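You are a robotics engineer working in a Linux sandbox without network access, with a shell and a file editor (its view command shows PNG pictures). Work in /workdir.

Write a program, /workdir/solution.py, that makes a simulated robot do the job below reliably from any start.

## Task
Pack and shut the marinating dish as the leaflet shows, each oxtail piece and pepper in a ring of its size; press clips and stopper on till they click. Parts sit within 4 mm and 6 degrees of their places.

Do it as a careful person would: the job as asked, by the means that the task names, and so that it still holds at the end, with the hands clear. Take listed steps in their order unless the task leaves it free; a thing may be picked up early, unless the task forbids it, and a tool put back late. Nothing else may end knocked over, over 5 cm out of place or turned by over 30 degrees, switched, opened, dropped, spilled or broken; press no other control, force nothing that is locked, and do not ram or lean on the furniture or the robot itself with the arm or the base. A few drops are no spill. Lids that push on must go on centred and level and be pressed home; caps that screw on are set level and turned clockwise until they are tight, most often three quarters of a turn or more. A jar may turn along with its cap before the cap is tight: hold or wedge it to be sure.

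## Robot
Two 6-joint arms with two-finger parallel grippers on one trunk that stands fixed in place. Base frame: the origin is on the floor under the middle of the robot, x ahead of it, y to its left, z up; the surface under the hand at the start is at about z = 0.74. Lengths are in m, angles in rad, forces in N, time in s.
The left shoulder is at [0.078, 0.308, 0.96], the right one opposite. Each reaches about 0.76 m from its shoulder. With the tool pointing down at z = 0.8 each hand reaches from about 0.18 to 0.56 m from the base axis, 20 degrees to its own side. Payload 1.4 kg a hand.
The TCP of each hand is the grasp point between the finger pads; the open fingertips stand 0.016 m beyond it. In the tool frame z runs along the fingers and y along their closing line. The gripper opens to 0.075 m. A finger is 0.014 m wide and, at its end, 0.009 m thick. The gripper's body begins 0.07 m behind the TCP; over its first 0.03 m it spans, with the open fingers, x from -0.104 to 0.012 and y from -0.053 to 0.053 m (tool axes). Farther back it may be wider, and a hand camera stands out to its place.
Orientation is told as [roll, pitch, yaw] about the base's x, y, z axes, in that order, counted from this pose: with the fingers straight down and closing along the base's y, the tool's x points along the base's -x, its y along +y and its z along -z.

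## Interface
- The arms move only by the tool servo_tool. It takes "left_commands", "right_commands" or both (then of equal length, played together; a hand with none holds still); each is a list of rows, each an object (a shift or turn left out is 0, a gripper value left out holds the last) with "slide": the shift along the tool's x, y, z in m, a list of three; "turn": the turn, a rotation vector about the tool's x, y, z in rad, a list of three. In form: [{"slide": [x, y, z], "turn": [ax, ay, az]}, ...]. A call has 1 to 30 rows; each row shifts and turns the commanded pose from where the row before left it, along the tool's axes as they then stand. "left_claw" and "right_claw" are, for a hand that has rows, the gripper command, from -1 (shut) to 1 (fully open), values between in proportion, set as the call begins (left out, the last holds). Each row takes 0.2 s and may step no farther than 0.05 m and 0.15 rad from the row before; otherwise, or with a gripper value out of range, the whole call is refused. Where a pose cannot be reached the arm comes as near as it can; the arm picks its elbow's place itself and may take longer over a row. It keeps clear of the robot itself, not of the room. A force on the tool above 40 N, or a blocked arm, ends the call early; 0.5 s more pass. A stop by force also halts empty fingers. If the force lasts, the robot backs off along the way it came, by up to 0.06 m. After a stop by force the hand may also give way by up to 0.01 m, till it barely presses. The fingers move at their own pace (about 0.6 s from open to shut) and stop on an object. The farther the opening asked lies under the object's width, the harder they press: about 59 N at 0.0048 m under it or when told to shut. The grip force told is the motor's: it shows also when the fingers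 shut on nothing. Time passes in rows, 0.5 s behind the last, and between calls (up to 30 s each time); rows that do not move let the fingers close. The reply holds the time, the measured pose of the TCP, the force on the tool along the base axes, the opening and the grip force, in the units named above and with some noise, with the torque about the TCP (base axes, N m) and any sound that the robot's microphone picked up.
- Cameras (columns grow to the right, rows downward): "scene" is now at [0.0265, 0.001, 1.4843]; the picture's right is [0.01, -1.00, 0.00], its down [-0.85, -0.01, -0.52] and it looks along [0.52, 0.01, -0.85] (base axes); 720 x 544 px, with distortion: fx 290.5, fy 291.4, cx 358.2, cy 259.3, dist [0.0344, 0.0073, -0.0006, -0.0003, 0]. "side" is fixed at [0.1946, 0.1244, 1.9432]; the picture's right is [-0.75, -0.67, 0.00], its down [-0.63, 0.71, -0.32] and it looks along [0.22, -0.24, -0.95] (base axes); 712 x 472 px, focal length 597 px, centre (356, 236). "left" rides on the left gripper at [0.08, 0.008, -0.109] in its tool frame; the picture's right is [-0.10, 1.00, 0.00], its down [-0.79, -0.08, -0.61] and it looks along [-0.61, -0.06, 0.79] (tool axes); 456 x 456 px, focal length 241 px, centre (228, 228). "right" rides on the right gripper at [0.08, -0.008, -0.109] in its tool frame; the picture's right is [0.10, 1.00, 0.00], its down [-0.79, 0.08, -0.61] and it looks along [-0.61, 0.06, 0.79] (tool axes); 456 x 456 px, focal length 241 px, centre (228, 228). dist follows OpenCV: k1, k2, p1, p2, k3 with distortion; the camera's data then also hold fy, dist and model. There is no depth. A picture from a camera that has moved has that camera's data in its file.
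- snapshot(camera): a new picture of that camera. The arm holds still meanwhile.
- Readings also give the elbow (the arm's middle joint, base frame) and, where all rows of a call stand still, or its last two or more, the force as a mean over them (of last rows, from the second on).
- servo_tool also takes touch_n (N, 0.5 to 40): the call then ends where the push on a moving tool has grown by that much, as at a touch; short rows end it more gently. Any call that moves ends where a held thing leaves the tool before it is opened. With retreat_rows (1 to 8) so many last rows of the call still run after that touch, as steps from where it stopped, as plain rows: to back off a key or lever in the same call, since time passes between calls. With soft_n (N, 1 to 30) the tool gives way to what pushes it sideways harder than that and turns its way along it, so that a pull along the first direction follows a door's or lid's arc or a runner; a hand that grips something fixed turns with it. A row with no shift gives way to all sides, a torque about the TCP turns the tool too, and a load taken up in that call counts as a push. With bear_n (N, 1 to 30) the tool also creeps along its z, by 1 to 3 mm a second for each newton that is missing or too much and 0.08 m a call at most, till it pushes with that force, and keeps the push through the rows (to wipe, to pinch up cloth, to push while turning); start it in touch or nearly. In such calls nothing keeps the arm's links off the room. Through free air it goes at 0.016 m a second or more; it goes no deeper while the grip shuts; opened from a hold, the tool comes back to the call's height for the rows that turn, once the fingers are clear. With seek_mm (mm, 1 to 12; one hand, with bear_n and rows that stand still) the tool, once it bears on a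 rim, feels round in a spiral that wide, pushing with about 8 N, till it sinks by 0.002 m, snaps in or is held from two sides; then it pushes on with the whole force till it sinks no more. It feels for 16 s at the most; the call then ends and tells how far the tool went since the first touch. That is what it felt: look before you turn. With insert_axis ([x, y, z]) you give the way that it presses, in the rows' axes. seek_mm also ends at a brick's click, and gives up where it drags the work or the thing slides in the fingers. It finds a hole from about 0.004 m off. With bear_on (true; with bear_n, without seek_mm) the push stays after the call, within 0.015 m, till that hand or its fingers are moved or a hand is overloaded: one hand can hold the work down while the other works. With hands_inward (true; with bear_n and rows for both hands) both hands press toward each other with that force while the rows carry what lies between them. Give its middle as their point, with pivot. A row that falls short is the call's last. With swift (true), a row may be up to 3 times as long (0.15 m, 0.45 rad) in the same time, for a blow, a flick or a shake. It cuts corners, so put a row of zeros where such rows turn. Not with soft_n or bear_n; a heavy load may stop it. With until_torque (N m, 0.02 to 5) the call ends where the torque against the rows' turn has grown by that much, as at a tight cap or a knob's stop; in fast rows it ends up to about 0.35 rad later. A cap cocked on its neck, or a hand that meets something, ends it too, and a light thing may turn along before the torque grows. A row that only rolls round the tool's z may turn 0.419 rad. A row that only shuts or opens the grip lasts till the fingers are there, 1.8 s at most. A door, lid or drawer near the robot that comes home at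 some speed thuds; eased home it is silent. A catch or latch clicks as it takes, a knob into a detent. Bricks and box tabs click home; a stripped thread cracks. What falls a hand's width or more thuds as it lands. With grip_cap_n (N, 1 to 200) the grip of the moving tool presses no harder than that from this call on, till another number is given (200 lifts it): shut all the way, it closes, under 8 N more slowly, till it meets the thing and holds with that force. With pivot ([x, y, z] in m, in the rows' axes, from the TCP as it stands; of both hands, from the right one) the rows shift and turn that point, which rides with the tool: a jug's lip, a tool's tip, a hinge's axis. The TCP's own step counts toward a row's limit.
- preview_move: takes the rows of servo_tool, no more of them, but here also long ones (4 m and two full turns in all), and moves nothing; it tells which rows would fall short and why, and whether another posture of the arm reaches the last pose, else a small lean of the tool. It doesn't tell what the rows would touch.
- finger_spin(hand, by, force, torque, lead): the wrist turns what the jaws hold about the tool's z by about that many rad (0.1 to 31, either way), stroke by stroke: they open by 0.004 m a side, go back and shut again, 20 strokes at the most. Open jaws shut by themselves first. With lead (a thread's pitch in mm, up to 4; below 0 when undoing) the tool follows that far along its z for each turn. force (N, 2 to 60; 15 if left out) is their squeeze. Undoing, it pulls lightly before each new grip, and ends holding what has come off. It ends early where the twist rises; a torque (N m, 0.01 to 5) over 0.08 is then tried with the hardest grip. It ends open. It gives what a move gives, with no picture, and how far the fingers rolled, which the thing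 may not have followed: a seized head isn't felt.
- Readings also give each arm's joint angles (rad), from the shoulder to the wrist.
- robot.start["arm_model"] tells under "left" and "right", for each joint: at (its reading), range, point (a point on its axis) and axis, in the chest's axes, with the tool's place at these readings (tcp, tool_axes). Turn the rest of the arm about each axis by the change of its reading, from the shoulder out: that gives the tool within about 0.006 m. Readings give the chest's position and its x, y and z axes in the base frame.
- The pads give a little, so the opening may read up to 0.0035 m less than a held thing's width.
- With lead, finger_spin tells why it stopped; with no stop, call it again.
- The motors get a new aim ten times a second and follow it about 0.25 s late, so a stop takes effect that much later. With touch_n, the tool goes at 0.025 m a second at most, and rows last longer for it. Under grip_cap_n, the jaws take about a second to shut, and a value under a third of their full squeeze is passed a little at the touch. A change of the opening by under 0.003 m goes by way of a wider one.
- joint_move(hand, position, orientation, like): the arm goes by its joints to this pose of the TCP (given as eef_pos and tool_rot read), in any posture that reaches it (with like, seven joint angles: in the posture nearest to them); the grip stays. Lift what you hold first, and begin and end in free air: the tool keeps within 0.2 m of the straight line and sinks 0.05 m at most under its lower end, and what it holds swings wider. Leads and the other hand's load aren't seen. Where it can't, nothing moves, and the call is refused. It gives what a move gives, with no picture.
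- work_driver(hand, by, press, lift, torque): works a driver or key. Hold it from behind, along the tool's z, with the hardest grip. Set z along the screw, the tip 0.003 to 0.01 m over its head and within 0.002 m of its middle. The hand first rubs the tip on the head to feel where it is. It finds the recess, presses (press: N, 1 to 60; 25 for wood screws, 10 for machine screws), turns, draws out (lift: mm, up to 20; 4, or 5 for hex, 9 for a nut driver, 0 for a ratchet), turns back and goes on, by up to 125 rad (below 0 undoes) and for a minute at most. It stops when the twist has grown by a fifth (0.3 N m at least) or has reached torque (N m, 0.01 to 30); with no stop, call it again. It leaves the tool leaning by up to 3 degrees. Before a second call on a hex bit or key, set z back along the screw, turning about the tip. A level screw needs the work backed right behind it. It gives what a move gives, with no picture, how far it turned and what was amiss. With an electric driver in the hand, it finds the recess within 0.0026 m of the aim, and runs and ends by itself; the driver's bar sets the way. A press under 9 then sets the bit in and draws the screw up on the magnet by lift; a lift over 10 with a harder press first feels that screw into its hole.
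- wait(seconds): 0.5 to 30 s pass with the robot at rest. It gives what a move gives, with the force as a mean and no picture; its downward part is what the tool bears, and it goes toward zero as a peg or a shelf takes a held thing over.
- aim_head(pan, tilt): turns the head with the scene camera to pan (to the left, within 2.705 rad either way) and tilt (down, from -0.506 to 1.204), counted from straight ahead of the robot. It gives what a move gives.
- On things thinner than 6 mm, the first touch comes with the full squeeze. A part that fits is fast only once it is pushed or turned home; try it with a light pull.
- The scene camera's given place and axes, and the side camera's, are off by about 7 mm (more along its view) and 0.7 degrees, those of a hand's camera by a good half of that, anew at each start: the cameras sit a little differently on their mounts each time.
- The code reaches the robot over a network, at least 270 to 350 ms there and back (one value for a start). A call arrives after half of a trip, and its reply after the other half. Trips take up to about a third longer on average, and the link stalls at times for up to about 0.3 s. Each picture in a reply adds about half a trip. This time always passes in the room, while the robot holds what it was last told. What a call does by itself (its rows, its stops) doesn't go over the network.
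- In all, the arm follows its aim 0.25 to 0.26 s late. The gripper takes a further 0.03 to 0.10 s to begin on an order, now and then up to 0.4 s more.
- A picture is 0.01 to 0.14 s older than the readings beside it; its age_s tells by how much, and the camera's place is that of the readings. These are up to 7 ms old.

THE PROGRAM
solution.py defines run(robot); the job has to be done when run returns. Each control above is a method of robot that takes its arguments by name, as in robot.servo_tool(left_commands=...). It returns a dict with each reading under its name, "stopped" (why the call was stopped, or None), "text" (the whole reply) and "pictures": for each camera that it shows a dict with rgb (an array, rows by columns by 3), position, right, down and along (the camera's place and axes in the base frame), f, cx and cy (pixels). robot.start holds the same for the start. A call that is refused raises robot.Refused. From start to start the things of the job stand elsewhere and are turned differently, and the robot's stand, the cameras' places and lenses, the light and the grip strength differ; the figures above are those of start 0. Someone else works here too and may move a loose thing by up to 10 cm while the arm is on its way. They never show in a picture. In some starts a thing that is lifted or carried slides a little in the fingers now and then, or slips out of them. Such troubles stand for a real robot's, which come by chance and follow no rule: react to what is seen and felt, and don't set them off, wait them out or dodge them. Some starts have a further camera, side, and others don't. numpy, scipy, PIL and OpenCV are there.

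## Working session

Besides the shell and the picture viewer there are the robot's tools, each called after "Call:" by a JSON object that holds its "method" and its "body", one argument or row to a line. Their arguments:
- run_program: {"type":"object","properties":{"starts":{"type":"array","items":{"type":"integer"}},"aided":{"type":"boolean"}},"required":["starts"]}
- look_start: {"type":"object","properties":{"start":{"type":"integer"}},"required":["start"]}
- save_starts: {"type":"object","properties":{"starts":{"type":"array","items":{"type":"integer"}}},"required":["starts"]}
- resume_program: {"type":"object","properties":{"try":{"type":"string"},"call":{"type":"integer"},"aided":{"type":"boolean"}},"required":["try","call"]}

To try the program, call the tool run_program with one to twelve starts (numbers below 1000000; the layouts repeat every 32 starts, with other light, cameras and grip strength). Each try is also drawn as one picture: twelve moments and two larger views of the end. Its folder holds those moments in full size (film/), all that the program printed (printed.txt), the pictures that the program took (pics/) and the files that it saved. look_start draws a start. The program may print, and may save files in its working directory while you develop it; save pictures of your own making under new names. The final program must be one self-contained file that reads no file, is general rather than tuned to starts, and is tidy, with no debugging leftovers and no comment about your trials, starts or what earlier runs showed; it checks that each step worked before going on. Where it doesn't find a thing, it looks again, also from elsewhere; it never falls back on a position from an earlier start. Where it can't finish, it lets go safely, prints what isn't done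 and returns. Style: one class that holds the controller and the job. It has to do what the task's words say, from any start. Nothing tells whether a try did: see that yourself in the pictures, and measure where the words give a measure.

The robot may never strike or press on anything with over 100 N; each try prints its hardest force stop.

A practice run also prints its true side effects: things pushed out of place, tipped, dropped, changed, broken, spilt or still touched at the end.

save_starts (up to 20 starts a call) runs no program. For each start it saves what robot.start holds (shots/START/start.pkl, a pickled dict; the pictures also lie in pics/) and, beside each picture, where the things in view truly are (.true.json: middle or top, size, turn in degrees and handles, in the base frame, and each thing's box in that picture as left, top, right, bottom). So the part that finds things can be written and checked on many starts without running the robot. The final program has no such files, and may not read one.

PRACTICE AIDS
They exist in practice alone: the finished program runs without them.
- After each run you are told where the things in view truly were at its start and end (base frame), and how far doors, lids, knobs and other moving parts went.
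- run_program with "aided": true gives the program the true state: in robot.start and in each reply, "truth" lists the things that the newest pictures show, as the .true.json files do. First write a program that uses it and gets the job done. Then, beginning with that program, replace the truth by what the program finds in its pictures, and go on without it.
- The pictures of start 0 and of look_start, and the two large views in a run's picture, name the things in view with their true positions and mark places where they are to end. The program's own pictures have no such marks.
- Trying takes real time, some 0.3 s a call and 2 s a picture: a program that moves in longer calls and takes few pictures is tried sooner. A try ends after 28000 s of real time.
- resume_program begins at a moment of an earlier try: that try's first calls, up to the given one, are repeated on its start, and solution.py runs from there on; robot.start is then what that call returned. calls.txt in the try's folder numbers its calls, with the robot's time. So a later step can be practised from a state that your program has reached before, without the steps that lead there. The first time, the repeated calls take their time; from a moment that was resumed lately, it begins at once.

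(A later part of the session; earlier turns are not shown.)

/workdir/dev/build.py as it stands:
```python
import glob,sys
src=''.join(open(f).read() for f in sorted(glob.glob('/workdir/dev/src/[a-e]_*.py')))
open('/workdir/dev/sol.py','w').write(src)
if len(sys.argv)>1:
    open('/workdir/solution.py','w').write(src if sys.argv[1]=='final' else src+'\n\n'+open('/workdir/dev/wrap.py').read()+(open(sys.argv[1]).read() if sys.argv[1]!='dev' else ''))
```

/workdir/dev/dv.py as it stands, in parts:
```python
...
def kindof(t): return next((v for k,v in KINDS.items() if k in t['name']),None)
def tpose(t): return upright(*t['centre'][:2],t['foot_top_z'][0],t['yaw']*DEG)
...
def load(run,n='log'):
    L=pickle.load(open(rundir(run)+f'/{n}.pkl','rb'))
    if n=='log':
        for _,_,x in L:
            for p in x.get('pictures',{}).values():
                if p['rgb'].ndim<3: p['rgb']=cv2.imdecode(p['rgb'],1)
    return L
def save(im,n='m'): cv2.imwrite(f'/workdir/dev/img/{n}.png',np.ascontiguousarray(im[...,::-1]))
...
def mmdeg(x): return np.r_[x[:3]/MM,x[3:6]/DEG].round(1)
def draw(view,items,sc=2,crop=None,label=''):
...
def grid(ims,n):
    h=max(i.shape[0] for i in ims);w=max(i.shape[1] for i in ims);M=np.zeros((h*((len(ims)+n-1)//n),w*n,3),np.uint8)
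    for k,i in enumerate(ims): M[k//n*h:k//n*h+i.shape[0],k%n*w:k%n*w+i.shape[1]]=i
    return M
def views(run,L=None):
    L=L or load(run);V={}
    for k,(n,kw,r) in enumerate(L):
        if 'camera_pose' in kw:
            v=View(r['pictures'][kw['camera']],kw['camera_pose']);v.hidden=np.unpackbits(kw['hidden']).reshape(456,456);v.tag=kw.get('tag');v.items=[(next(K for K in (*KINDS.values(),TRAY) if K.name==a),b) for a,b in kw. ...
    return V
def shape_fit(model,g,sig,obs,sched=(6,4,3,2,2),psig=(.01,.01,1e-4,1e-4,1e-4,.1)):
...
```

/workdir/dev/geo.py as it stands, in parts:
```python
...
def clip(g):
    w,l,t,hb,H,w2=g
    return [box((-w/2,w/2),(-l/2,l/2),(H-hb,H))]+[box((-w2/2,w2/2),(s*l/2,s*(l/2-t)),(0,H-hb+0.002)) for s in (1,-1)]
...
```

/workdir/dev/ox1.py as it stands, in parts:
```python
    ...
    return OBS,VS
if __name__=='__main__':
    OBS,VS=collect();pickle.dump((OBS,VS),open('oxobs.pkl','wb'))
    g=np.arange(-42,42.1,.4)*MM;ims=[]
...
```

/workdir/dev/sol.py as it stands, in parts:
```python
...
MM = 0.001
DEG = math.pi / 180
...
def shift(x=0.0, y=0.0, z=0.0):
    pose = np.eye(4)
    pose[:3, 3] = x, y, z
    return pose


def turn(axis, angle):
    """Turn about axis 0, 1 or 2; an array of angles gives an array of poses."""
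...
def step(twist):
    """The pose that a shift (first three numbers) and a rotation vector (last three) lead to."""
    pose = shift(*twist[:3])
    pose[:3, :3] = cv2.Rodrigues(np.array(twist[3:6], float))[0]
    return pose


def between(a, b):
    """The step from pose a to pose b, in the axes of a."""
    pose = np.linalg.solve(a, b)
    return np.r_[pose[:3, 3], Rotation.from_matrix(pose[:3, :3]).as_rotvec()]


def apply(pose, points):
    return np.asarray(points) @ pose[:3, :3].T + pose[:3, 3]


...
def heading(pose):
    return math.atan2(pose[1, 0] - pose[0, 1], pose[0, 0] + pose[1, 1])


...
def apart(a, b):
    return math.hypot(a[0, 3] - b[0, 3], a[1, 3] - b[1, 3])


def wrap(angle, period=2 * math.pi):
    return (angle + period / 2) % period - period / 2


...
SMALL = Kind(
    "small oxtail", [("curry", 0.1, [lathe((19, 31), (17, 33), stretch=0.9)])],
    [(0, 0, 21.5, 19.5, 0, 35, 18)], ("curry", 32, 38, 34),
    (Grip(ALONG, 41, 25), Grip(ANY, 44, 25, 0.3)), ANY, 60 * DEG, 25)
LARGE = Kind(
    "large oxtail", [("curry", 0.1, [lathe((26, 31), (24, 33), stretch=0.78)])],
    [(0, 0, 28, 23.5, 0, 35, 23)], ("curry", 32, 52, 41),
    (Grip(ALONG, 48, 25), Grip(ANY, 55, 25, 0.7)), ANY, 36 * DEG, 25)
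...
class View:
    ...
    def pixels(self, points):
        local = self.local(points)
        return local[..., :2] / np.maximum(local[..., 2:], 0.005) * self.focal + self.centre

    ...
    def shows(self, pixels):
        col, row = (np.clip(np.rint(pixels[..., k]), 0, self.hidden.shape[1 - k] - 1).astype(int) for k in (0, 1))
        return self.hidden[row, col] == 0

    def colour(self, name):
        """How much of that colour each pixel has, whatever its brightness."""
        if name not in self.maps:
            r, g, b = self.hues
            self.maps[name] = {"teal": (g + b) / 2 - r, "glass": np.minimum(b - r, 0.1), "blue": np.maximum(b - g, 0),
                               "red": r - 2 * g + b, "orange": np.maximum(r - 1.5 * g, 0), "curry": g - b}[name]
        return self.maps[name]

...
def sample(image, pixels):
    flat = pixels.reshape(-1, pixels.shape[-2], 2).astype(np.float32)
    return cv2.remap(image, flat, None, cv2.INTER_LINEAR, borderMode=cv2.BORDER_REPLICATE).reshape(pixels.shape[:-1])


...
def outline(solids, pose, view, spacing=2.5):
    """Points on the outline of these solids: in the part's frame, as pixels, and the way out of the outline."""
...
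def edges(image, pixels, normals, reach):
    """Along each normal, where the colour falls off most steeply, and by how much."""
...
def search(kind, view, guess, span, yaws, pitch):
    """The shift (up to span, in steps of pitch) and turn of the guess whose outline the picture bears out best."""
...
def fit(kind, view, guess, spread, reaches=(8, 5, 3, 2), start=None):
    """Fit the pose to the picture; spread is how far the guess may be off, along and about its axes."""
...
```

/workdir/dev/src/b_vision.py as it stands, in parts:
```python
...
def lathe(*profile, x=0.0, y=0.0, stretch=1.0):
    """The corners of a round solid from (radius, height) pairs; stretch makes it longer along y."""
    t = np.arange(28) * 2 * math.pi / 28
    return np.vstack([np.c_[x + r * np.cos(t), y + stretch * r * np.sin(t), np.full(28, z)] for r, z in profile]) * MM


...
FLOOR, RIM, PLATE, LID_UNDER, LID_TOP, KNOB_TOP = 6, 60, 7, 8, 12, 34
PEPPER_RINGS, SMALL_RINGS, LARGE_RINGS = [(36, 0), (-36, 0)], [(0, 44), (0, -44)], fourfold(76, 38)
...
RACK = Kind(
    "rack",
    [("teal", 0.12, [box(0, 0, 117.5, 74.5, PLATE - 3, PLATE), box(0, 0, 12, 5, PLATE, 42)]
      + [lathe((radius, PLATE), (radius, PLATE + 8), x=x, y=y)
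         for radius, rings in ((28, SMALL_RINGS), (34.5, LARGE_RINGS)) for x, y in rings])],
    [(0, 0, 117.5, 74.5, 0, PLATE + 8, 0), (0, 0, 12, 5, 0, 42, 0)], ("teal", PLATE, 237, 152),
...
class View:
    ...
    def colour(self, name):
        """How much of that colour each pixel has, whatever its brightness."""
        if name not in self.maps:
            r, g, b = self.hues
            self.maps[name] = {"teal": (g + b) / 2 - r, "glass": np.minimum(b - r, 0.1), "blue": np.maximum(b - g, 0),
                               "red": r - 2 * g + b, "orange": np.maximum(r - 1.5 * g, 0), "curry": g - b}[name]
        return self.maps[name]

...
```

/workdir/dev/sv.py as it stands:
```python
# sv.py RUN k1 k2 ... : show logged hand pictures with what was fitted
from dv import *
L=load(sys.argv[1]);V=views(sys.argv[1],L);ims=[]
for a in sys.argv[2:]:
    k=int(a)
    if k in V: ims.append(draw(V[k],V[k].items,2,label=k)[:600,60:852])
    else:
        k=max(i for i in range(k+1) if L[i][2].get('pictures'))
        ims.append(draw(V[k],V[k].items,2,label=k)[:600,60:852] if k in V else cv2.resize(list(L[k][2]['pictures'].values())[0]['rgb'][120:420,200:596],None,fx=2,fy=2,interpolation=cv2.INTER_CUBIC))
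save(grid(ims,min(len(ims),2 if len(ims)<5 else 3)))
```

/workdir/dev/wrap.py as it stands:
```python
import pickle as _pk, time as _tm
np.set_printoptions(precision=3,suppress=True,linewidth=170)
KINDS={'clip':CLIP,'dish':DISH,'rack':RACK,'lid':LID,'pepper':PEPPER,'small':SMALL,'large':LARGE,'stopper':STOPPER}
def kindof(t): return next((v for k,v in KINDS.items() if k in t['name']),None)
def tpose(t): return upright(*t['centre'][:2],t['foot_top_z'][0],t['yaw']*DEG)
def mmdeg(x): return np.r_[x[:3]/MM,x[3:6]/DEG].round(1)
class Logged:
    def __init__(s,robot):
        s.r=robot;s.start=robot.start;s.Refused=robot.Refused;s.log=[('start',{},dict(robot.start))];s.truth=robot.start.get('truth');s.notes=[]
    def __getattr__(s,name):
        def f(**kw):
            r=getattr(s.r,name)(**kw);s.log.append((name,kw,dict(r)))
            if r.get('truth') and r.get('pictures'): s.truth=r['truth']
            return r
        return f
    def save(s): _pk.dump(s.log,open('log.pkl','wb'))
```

View /workdir/dev/img/m.png

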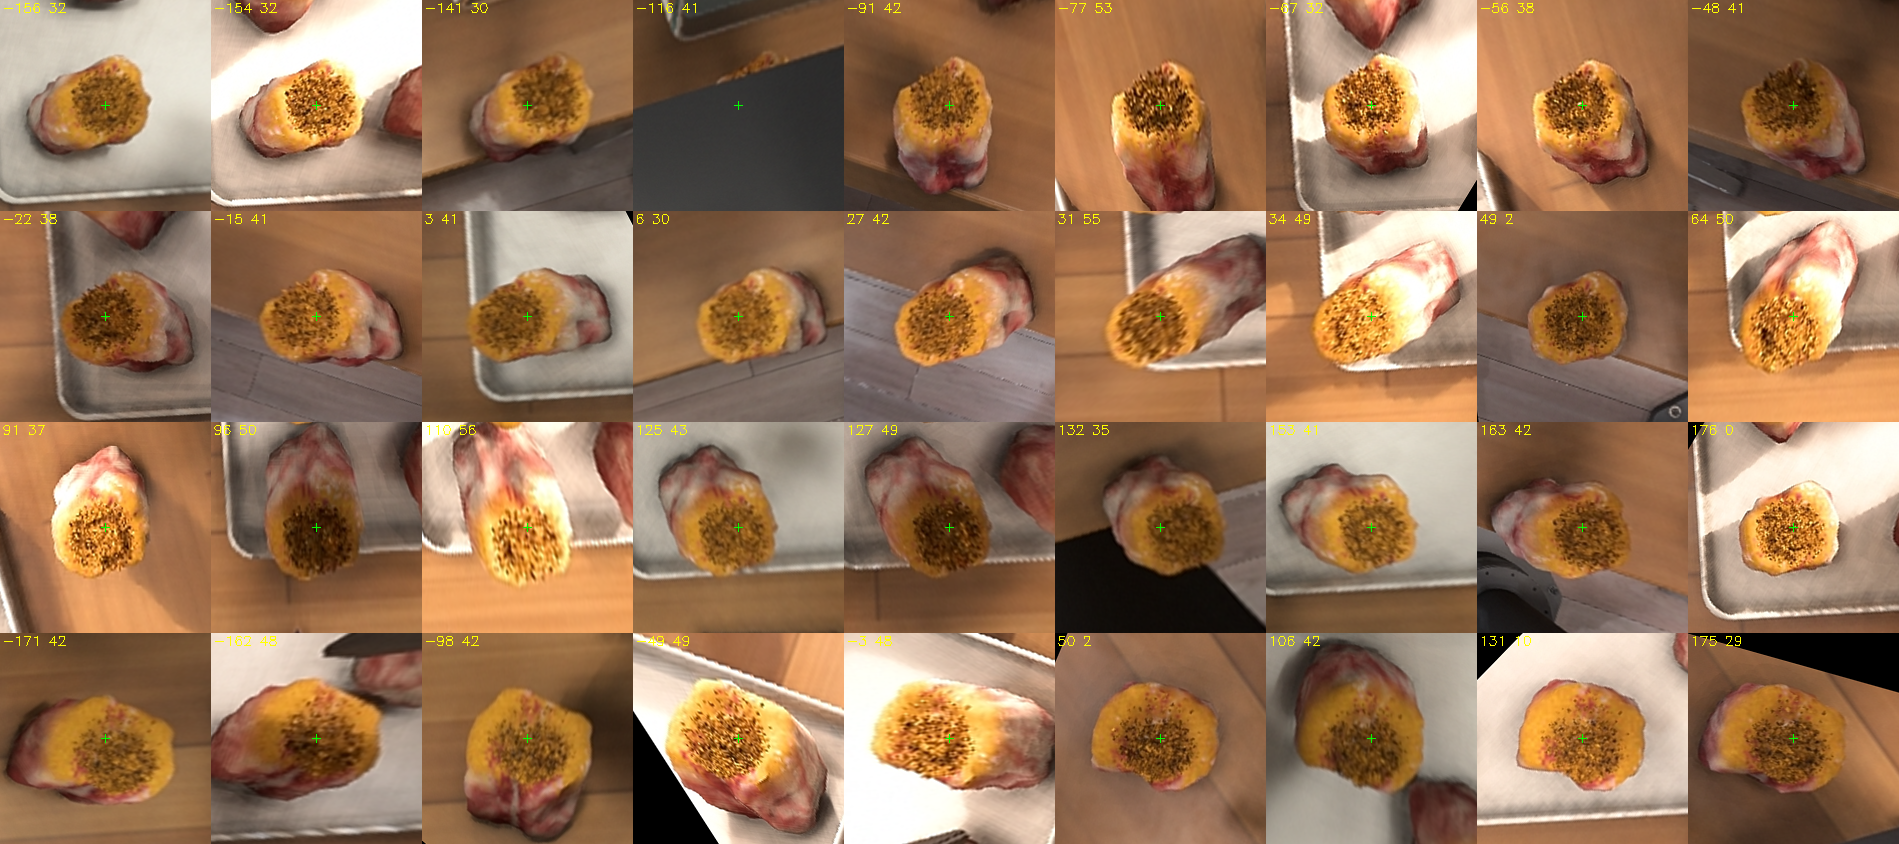

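```bash
cd /workdir/dev; python build.py; cat > ox2.py <<'EOF'
from dv import *
OBS,VS=pickle.load(open('oxobs.pkl','rb'))
def star(angles,r,z,top=33,inset=2.0):
    a=np.array(angles)*DEG;r=np.array(r);c,s=np.cos(a),np.sin(a)
    return np.vstack([np.c_[r*c,r*s,z],np.c_[(r-inset)*c,(r-inset)*s,np.full(len(a),top)]])*MM
name=sys.argv[1]
if name=='small':
    A=np.arange(12)*30;r0=1/np.hypot(np.cos(A*DEG)/19,np.sin(A*DEG)/17)
    model=lambda g:[('curry',.1,[star(A,g[:12],g[12:24],g[24],g[25])])]
    g=np.r_[r0,[29]*12,33,2];sig=np.r_[[3]*12,[2.5]*12,1,1];K=SMALL
else:
    A=np.array([0,30,60,90,120,150,180,210,240,270,300,330]);r0=np.array([24,25,24,23,25,26,26,28,15,20,22,23.])
    def model(g):
        S=star(A,g[:12],g[12:24],g[24],g[25]);i=np.array([0,1,2,3,4,5,6,7,8]);j=np.array([8,9,10,11,0,2])
        return [('curry',.1,[S[np.r_[i,i+12]],S[np.r_[j,j+12]]])]
    g=np.r_[r0,[29]*12,33,2];sig=np.r_[[3]*12,[2.5]*12,1,1];K=LARGE
O=[[o[1].copy(),VS[o[2]],o[1]] for o in OBS if o[0]==K.name]
g0=g.copy()
for it,reach in enumerate((6,5,4,3,3,2,2,2)):
    kind=replace(K,layers=model(g));D=[];good=[]
    for o in O:
        s=fit(kind,o[1],o[2],[.003,.003,.001,.003,.003,.02],(6,5,3,2));o[0]=s.pose;D.append(mmdeg(between(o[2],s.pose)));good.append(s.support)
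    D=np.array(D);good=np.array(good);m=np.mean(D[good>.3],0)
    print(it,'support',np.percentile(good,[10,50,90]).round(2),'mean',m.round(2),'sd',D[good>.3].std(0).round(2))
    obs=[[o[0]@step(-np.r_[m[:3]*MM,0,0,m[5]*DEG]),[o[1]]] for o,q in zip(O,good) if q>.3]
    # shape alone
    M=[]
    for pose,(v,) in obs:
        S=model(g)[0][2];X,uv,nr=outline(S,pose,v,2);ok=v.shows(uv);X,uv,nr=X[ok],uv[ok],nr[ok]
        off,fall=edges(v.colour('curry'),uv,nr,reach);k=fall>.1;W=np.vstack(S)
        E=np.vstack([(i+o,j+o) for s,o in zip(S,np.cumsum([0]+[len(s) for s in S])) for h in [cv2.convexHull(v.pixels(apply(pose,s)).astype(np.float32),returnPoints=False)[:,0]] for i,j in zip(h,np.roll(h,-1))])
        d=W[E[:,1]]-W[E[:,0]];t=np.clip(((X[:,None]-W[E[:,0]])*d).sum(-1)/((d*d).sum(-1)+1e-12),0,1);e=np.linalg.norm(W[E[:,0]]+d*t[...,None]-X[:,None],axis=-1).argmin(1)
        M.append((pose,v,E[e][k],t[np.arange(len(X)),e][k,None],(uv+nr*off[:,None])[k],nr[k]))
    def res(z):
        W=np.vstack(model(z)[0][2])
        return np.concatenate([(z-g0)/sig*2]+[((v.pixels(apply(P,W[E[:,0]]*(1-t)+W[E[:,1]]*t))-uv)*nr).sum(1) for P,v,E,t,uv,nr in M])
    r=least_squares(res,g,loss='cauchy',f_scale=max(reach/3,.8),max_nfev=10);g=r.x
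print('r',g[:12].round(1).tolist(),'\nz',g[12:24].round(1).tolist(),g[24:].round(1))
pickle.dump(g,open(f'ox_{name}.pkl','wb'))
kind=replace(K,layers=model(g));ims=[]
for o in O[::2][:28]:
    s=fit(kind,o[1],o[2],[.003,.003,.001,.003,.003,.02],(6,5,3,2))
    ims.append(draw(o[1],[(kind,s.pose)],2,(o[1].pixels(s.pose[:3,3]+(0,0,.025)),55),'%.2f'%s.support))
save(grid(ims,7),name)
EOF
python ox2.py small; python ox2.py large
```

```text
0 support [0.28 0.49 0.61] mean [-0.72 -2.12  0.15  0.    0.    0.04] sd [2.09 1.36 0.27 0.   0.   0.1 ]
1 support [0.39 0.61 0.7 ] mean [-0.67 -0.52  0.19  0.    0.   -0.02] sd [2.19 1.25 0.21 0.   0.   0.15]
2 support [0.39 0.67 0.74] mean [-0.11 -0.09  0.15  0.    0.   -0.03] sd [1.99 1.28 0.22 0.   0.   0.2 ]
3 support [0.35 0.68 0.77] mean [-0.04  0.15  0.12  0.    0.   -0.05] sd [1.86 1.22 0.2  0.   0.   0.2 ]
4 support [0.34 0.68 0.77] mean [ 0.05  0.07  0.12  0.    0.   -0.04] sd [1.87 1.24 0.19 0.   0.   0.19]
5 support [0.32 0.7  0.78] mean [ 0.04  0.04  0.1   0.    0.   -0.03] sd [1.87 1.24 0.19 0.   0.   0.19]
6 support [0.31 0.69 0.77] mean [-0.04  0.02  0.09  0.    0.   -0.06] sd [1.79 1.22 0.19 0.   0.   0.2 ]
7 support [0.29 0.7  0.76] mean [-0.06  0.06  0.08  0.    0.   -0.05] sd [1.75 1.15 0.18 0.   0.   0.21]
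r [16.5, 18.1, 19.5, 15.5, 15.2, 16.7, 21.4, 19.6, 22.6, 17.4, 17.2, 18.8] 
z [28.9, 29.7, 33.5, 31.7, 28.2, 29.6, 29.6, 34.9, 31.7, 28.3, 32.6, 34.4] [35.4  4.7]
0 support [0.31 0.47 0.61] mean [ 0.19 -0.63  0.31  0.    0.   -0.15] sd [2.51 2.08 0.33 0.   0.   0.23]
1 support [0.51 0.62 0.75] mean [ 0.02 -0.32  0.23  0.    0.   -0.25] sd [2.53 2.2  0.31 0.   0.   0.3 ]
2 support [0.52 0.63 0.74] mean [-0.03 -0.17  0.19  0.    0.   -0.3 ] sd [2.45 2.31 0.29 0.   0.   0.35]
3 support [0.54 0.65 0.74] mean [-0.01 -0.06  0.19  0.    0.   -0.25] sd [2.39 2.27 0.29 0.   0.   0.35]
4 support [0.52 0.66 0.76] mean [-0.03 -0.05  0.16  0.    0.   -0.23] sd [2.3  2.2  0.28 0.   0.   0.36]
5 support [0.55 0.66 0.77] mean [-0.02 -0.01  0.16  0.    0.   -0.24] sd [2.26 2.15 0.27 0.   0.   0.34]
6 support [0.54 0.67 0.78] mean [ 0.01  0.01  0.15  0.    0.   -0.22] sd [2.22 2.13 0.28 0.   0.   0.32]
7 support [0.53 0.66 0.78] mean [ 0.02 -0.05  0.15  0.    0.   -0.23] sd [2.21 2.07 0.28 0.   0.   0.3 ]
r [24.1, 25.2, 20.8, 22.2, 24.2, 24.8, 27.1, 26.4, 15.9, 16.8, 23.1, 24.6] 
z [31.8, 28.3, 29.6, 30.0, 32.3, 30.8, 31.6, 32.1, 32.9, 33.8, 32.5, 33.4] [33.3  1.9]
```

View /workdir/dev/img/small.png

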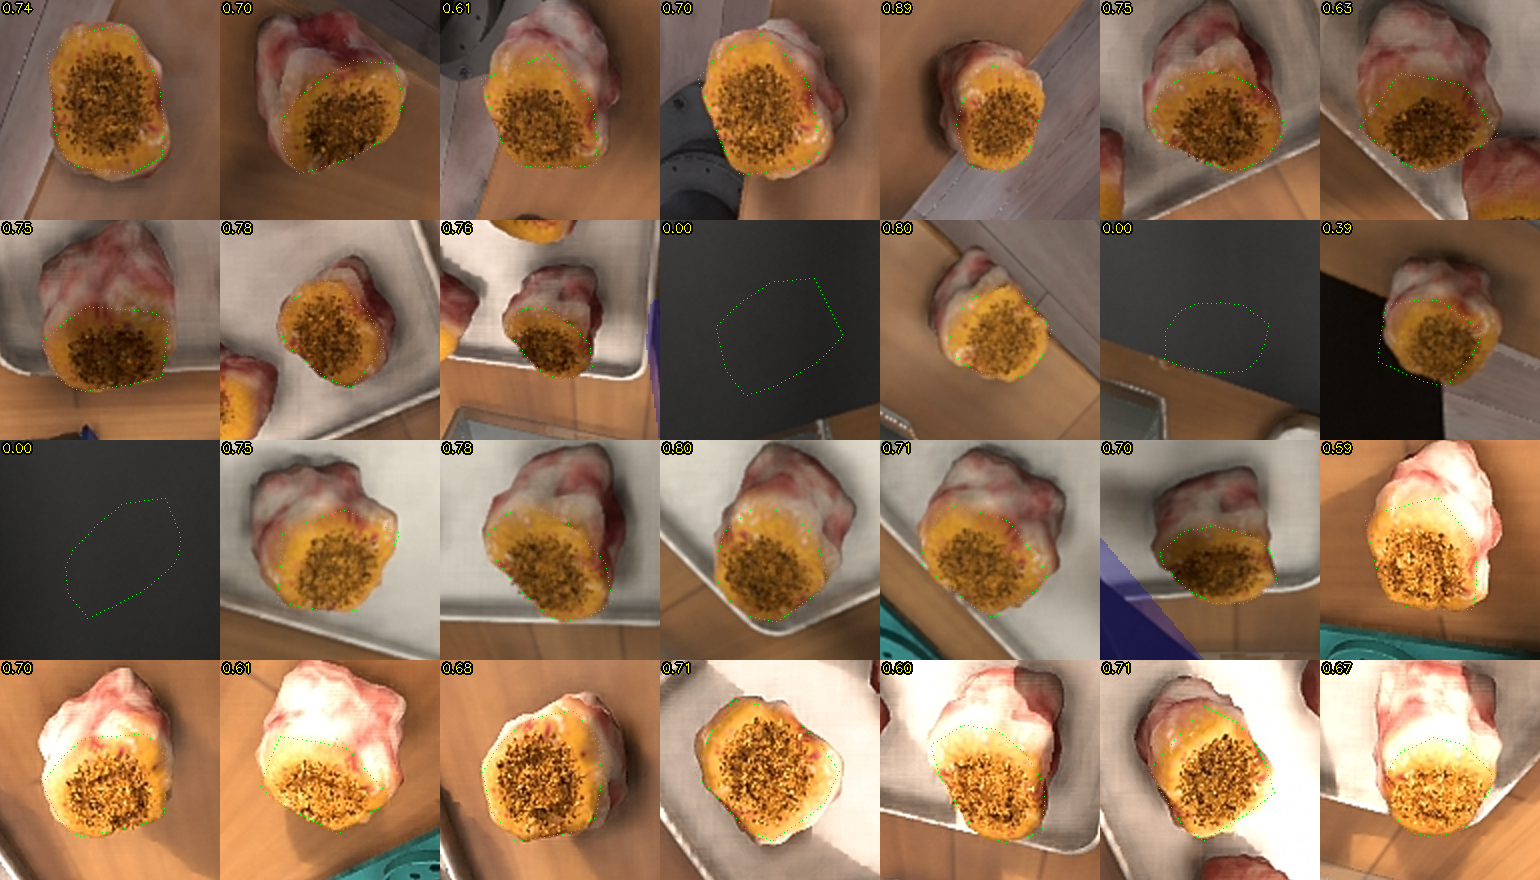

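View /workdir/dev/img/large.png

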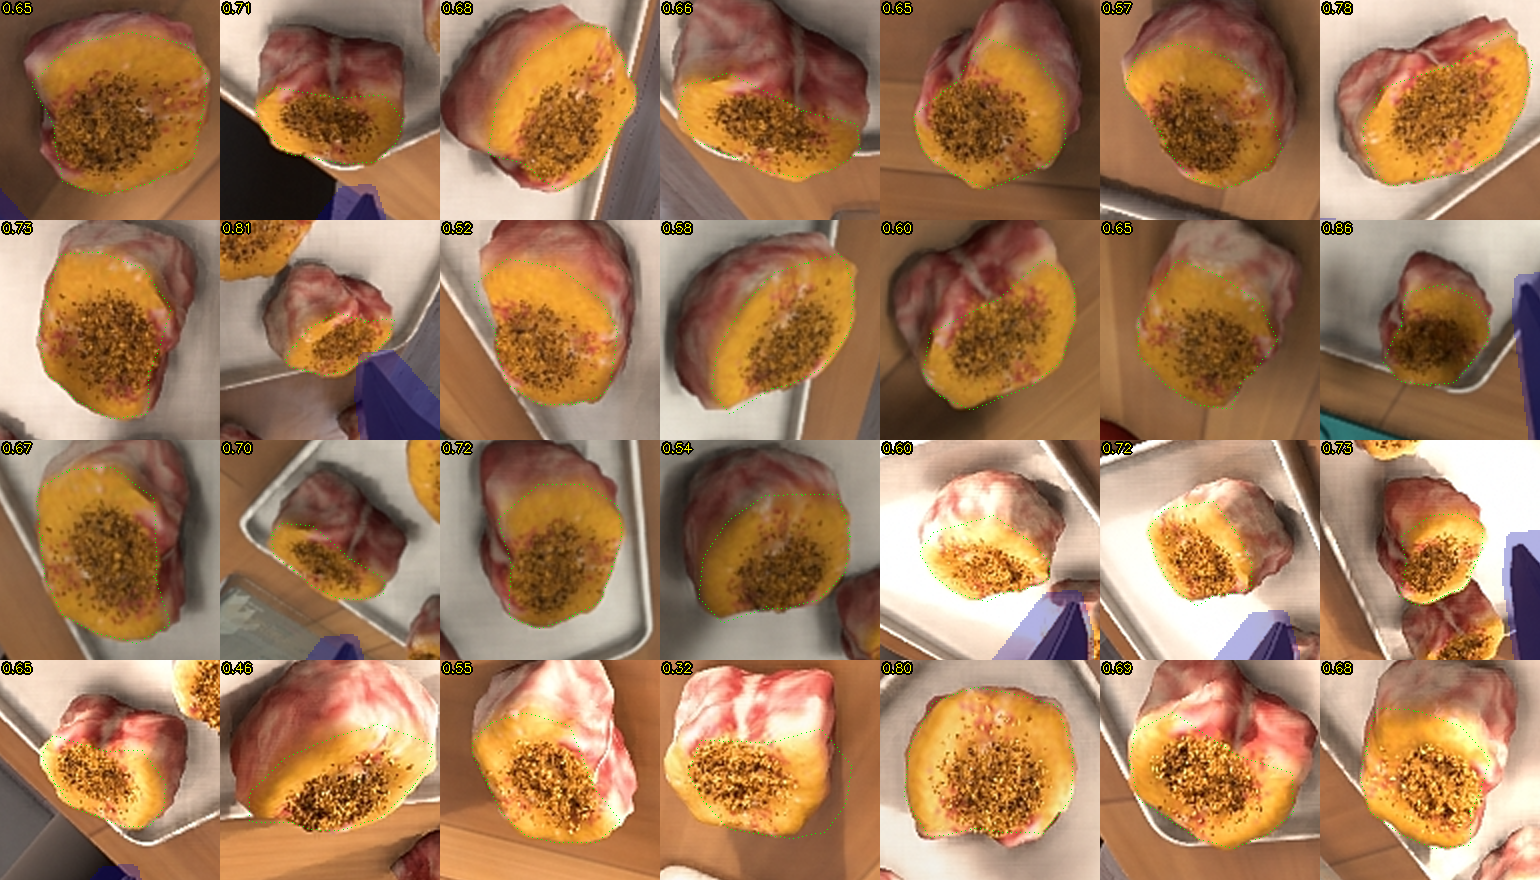

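```bash
cd /workdir/dev; cat > ox3.py <<'EOF'
from dv import *
def star(angles,r,z,top=33,inset=2.0):
    a=np.array(angles)*DEG;r=np.array(r);c,s=np.cos(a),np.sin(a)
    return np.vstack([np.c_[r*c,r*s,z],np.c_[(r-inset)*c,(r-inset)*s,np.full(len(a),top)]])*MM
A=np.arange(12)*30
def model(name):
    g=pickle.load(open(f'ox_{name}.pkl','rb'));S=star(A,g[:12],g[12:24],g[24],g[25])
    if name=='small': return replace(SMALL,layers=[('curry',.1,[S])])
    i=np.array([0,1,2,3,4,5,6,7,8]);j=np.array([8,9,10,11,0,2])
    return replace(LARGE,layers=[('curry',.1,[S[np.r_[i,i+12]],S[np.r_[j,j+12]]])])
if __name__=='__main__':
  OBS,VS=pickle.load(open('oxobs.pkl','rb'));ims=[];OUT=[]
  g=np.arange(-34,34.1,.25)*MM
  for name in ('small','large'):
    K=model(name);acc=[];
    for o in OBS:
        if o[0]!=K.name: continue
        v=VS[o[2]];s=fit(K,v,o[1],[.003,.003,.001,.003,.003,.02],(6,5,3,2))
        if s.support<.5: continue
        d=apply(np.linalg.inv(o[1]),v.camera[:3,3]);sl=math.atan2(math.hypot(d[0],d[1]),d[2]-.032)/DEG
        OUT.append((name,o[2],s.pose,o[1],sl))
        px=v.pixels(apply(s.pose,np.dstack(np.meshgrid(g,-g,33.5*MM)).reshape(-1,3))).reshape(len(g),len(g),2)
        im=cv2.remap(v.rgb,px.astype(np.float32),None,cv2.INTER_CUBIC).astype(float)
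        c=im[136-50:136+50,136-50:136+50]
        if (c[...,0]>250).mean()<.1: acc.append((sl,im/np.percentile(c,85,axis=(0,1))[0]*210))
        print(name,v.run,(o[1][:2,3]*1e3).round(),round(heading(o[1])/DEG),round(sl),'%.2f'%s.support,((s.pose-o[1])[:3,3]*1e3).round(1)) if 0 else 0
    for lim in (15,35,60):
        m=np.mean([a for s,a in acc if s<lim],0).clip(0,255).astype(np.uint8);cv2.drawMarker(m,(136,136),(0,255,0),markerSize=8);ims.append(m)
    D={}
    for n,k,p,t,sl in OUT:
        if n==name: D.setdefault((VS[k].run,tuple((t[:2,3]*1e3).round()),round(heading(t)/DEG)),[]).append((p-t)[:3,3]*1e3)
    for k,e in D.items(): print(name,k[0],np.array(k[1]),k[2],len(e),np.mean(e,0).round(1),np.std(e,0).round(1))
  save(grid(ims,3));pickle.dump(OUT,open('oxfit.pkl','wb'))
EOF
python ox3.py
```

```text
small 019_start9 [269. 440.] -72 9 [-0.5  0.6  0.2] [0.8 0.8 0.1]
small 019_start9 [381. 162.] 87 11 [-0.4  0.9 -0. ] [0.9 1.1 0.2]
small 019_start11 [218.  14.] -106 2 [-1.8 -4.7  0. ] [0.8 1.2 0.2]
small 019_start11 [364. 126.] 88 10 [-0.7 -1.3 -0. ] [0.9 1.  0.1]
small 019_start20 [448. 301.] -16 9 [ 0.4 -0.6  0.1] [1.1 0.9 0.3]
small 019_start20 [354. 124.] 87 11 [ 0.2 -0.6  0.2] [1.5 1.5 0.1]
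large 019_start9 [375. 432.] -36 6 [-1.4  1.2  0.1] [1.1 0.5 0.2]
large 019_start9 [381. 237.] 87 8 [-0.5  1.  -0. ] [1.1 0.9 0.1]
large 019_start9 [314. 162.] 154 3 [-2.1  1.4  0.3] [1.4 0.5 0.3]
large 019_start9 [337. 309.] -10 2 [-1.3  0.5  0.3] [1.2 1.  0.2]
large 019_start11 [287. 140.] -165 4 [-1.8 -2.3  0.3] [1.7 0.9 0.4]
large 019_start11 [373. 405.] -93 5 [-4.3 -1.2  0.1] [1.  1.  0.2]
large 019_start11 [361. 277.] 21 2 [-1.8 -3.  -0.3] [0.3 0.3 0.1]
large 019_start11 [289. 230.] 89 5 [-1.3 -2.  -0. ] [0.8 0.8 0.2]
large 019_start20 [354. 275.] 20 4 [-2.1 -1.6  0.3] [0.9 0.7 0.2]
large 019_start20 [286. 125.] 154 8 [-0.8 -1.9  0.3] [1.5 1.7 0.2]
large 019_start20 [354. 200.] 87 2 [-0.7  2.2  0.5] [0.2 1.9 0.3]
large 019_start20 [268. 408.] -134 2 [-2.5 -1.4  0. ] [1.3 0.2 0.1]
```

View /workdir/dev/img/m.png

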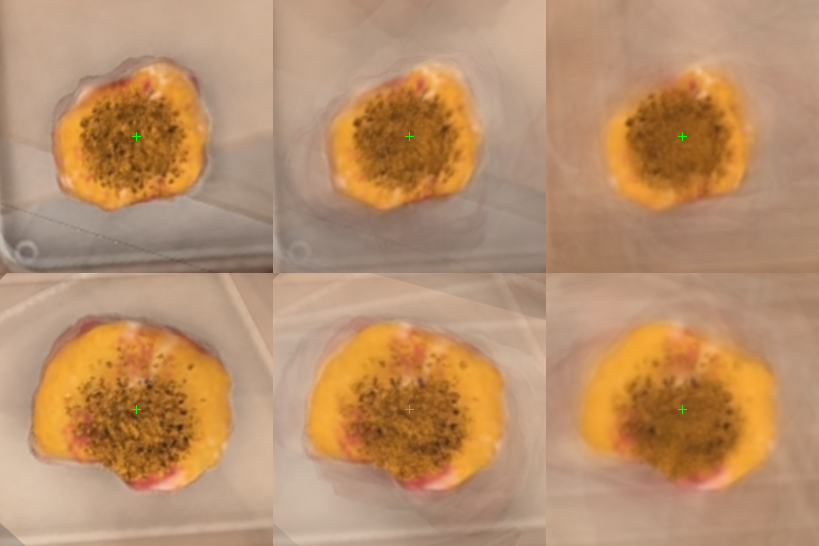

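```bash
cd /workdir/dev; cat > ox4.py <<'EOF'
from ox3 import *
OBS,VS=pickle.load(open('oxobs.pkl','rb'));OUT=pickle.load(open('oxfit.pkl','rb'))
SP={'small':np.array([(3,13,33),(5,17,33),(-3,13,33),(4,-14,33),(-17,-11,32),(-3,-13,33),(15,7,33)])*MM,'large':np.array([(0,14,33),(3,11,33),(-15,-7,33),(4,-19,33),(8,-18,33)])*MM}
rng=np.random.default_rng(0)
for name in ('small','large'):
    K=model(name);res=[];t0=time.time()
    for n,k,p,t,sl in OUT:
        if n!=name: continue
        v=VS[k];guess=shift(*rng.normal(0,.002,2))@p@turn(2,rng.uniform(0,6.28))
        c=[]
        for y in range(0,360,30):
            g=search(K,v,guess@turn(2,y*DEG),.008,np.array([-10,0,10])*DEG,.002)
            s=fit(K,v,g,[.01,.01,.001,.005,.005,.2],(4,3,2))
            X,uv,nr=outline(K.layers[0][2],s.pose,v);im=cv2.GaussianBlur(v.colour('curry'),(0,0),.7)
            sc=np.tanh((sample(im,(uv-1.5*nr)[None])-sample(im,(uv+1.5*nr)[None]))/.25).mean()
            sp=sample(cv2.GaussianBlur(v.colour('curry'),(0,0),1.5),v.pixels(apply(s.pose,SP[name]))[None])[0]
            c.append((abs(wrap(heading(s.pose)-heading(p)))/DEG,apart(s.pose,p)/MM,s.support,sc,sp.mean()))
        c=np.array(c);res.append([sl]+[x for f in (c[:,2],c[:,3],c[:,3]-.5*c[:,4],c[:,3]+c[:,2]-c[:,4]) for x in c[f.argmax(),:2]])
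    res=np.array(res);print(name,len(res),(time.time()-t0)/len(res))
    for j in range(4): print(' wrong yaw',(res[:,1+2*j]>20).sum(),'pos err pct',np.percentile(res[:,2+2*j],[50,90,100]).round(1),res[res[:,1+2*j]>20][:,[0,1+2*j]].round().astype(int).tolist())
EOF
python ox4.py
```

```text
small 52 0.3775175901559683
 wrong yaw 2 pos err pct [0.2 0.4 5.2] [[33, 171], [56, 163]]
 wrong yaw 0 pos err pct [0.2 0.4 1. ] []
 wrong yaw 0 pos err pct [0.2 0.4 1. ] []
 wrong yaw 0 pos err pct [0.2 0.4 1. ] []
large 51 0.45381737690345914
 wrong yaw 0 pos err pct [0.2 0.6 0.9] []
 wrong yaw 0 pos err pct [0.2 0.6 0.9] []
 wrong yaw 0 pos err pct [0.3 0.6 0.9] []
 wrong yaw 0 pos err pct [0.3 0.6 0.9] []
```

```bash
cd /workdir/dev; python sv.py 018_start21 158 161 166 168
```

```text
(no output)
```

View /workdir/dev/img/m.png

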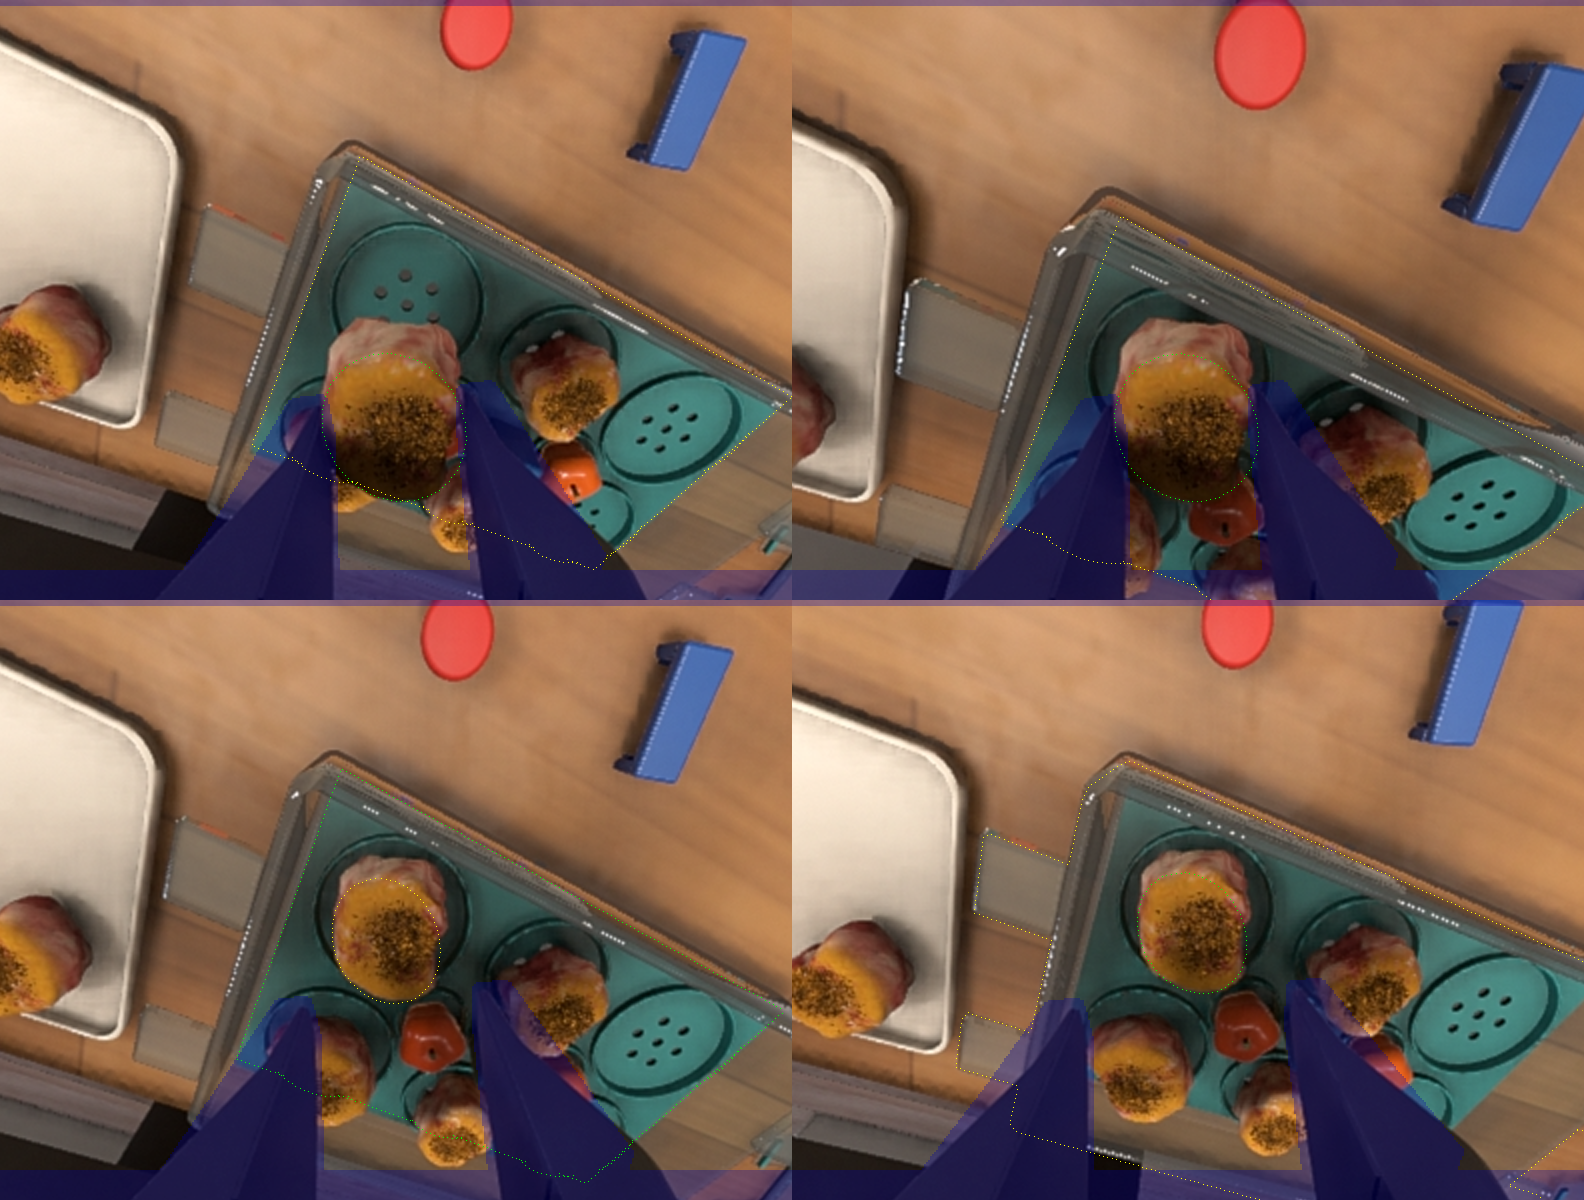

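```bash
cd /workdir/dev; python - <<'EOF'
import re
p='src/b_vision.py';s=open(p).read()
s=s.replace('''"red": r - 2 * g + b, "orange": np.maximum(r - 1.5 * g, 0), "curry": g - b}[name]''','''"red": r - 2 * g + b, "orange": np.maximum(r - 1.5 * g, 0), "curry": g - b,
                               "shade": -np.log(self.smooth[..., 1])}[name]''')
open(p,'w').write(s)
EOF
python build.py; cat > r1.py <<'EOF'
from dv import *
obs=[]
for run in ('019_start9','019_start11','019_start20','018_start16','018_start21'):
    L=load(run);V=views(run,L);T=[t for _,_,r in L for t in r.get('truth') or [] if kindof(t) is RACK]
    for k in sorted(V)[:6]:
        v=V[k];g=search(RACK,v,tpose(T[0]),.05,np.arange(-12,13,3)*DEG,.005);s=fit(RACK,v,g,[0.02,0.02,0.02,0.07,0.07,0.1],(16,12,8,5,3,2,2))
        if s.holes>20 and s.support>.7: obs.append([s.pose,[v]])
    del L,V
print(len(obs));pickle.dump(obs,open('rackobs.pkl','wb'))
ims=[]
for pose,(v,) in obs[::3][:9]:
    gx,gy=np.arange(-125,125,.4)*MM,np.arange(-80,80,.4)*MM
    px=v.pixels(apply(pose,np.dstack(np.meshgrid(gx,-gy,PLATE*MM)).reshape(-1,3))).reshape(len(gy),len(gx),2)
    ims.append(cv2.remap(v.rgb,px.astype(np.float32),None,cv2.INTER_CUBIC))
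save(grid(ims,3))
def model(g): return [('shade',.12,[lathe((g[2*i],PLATE),(g[2*i+1],PLATE+g[6+i]),x=x,y=y) for i,R in enumerate((PEPPER_RINGS,SMALL_RINGS,LARGE_RINGS)) for x,y in R])]
shape_fit(model,[19,17,28,26,34.5,32.5,8,8,8],2,obs[::2],psig=(1e-4,)*6,sched=(4,3,2,2))
EOF
python r1.py
```

```text
24
g [17.2 16.9 27.4 26.9 33.7 32.9  6.6  6.5  6.6] med 0.24 4930
```

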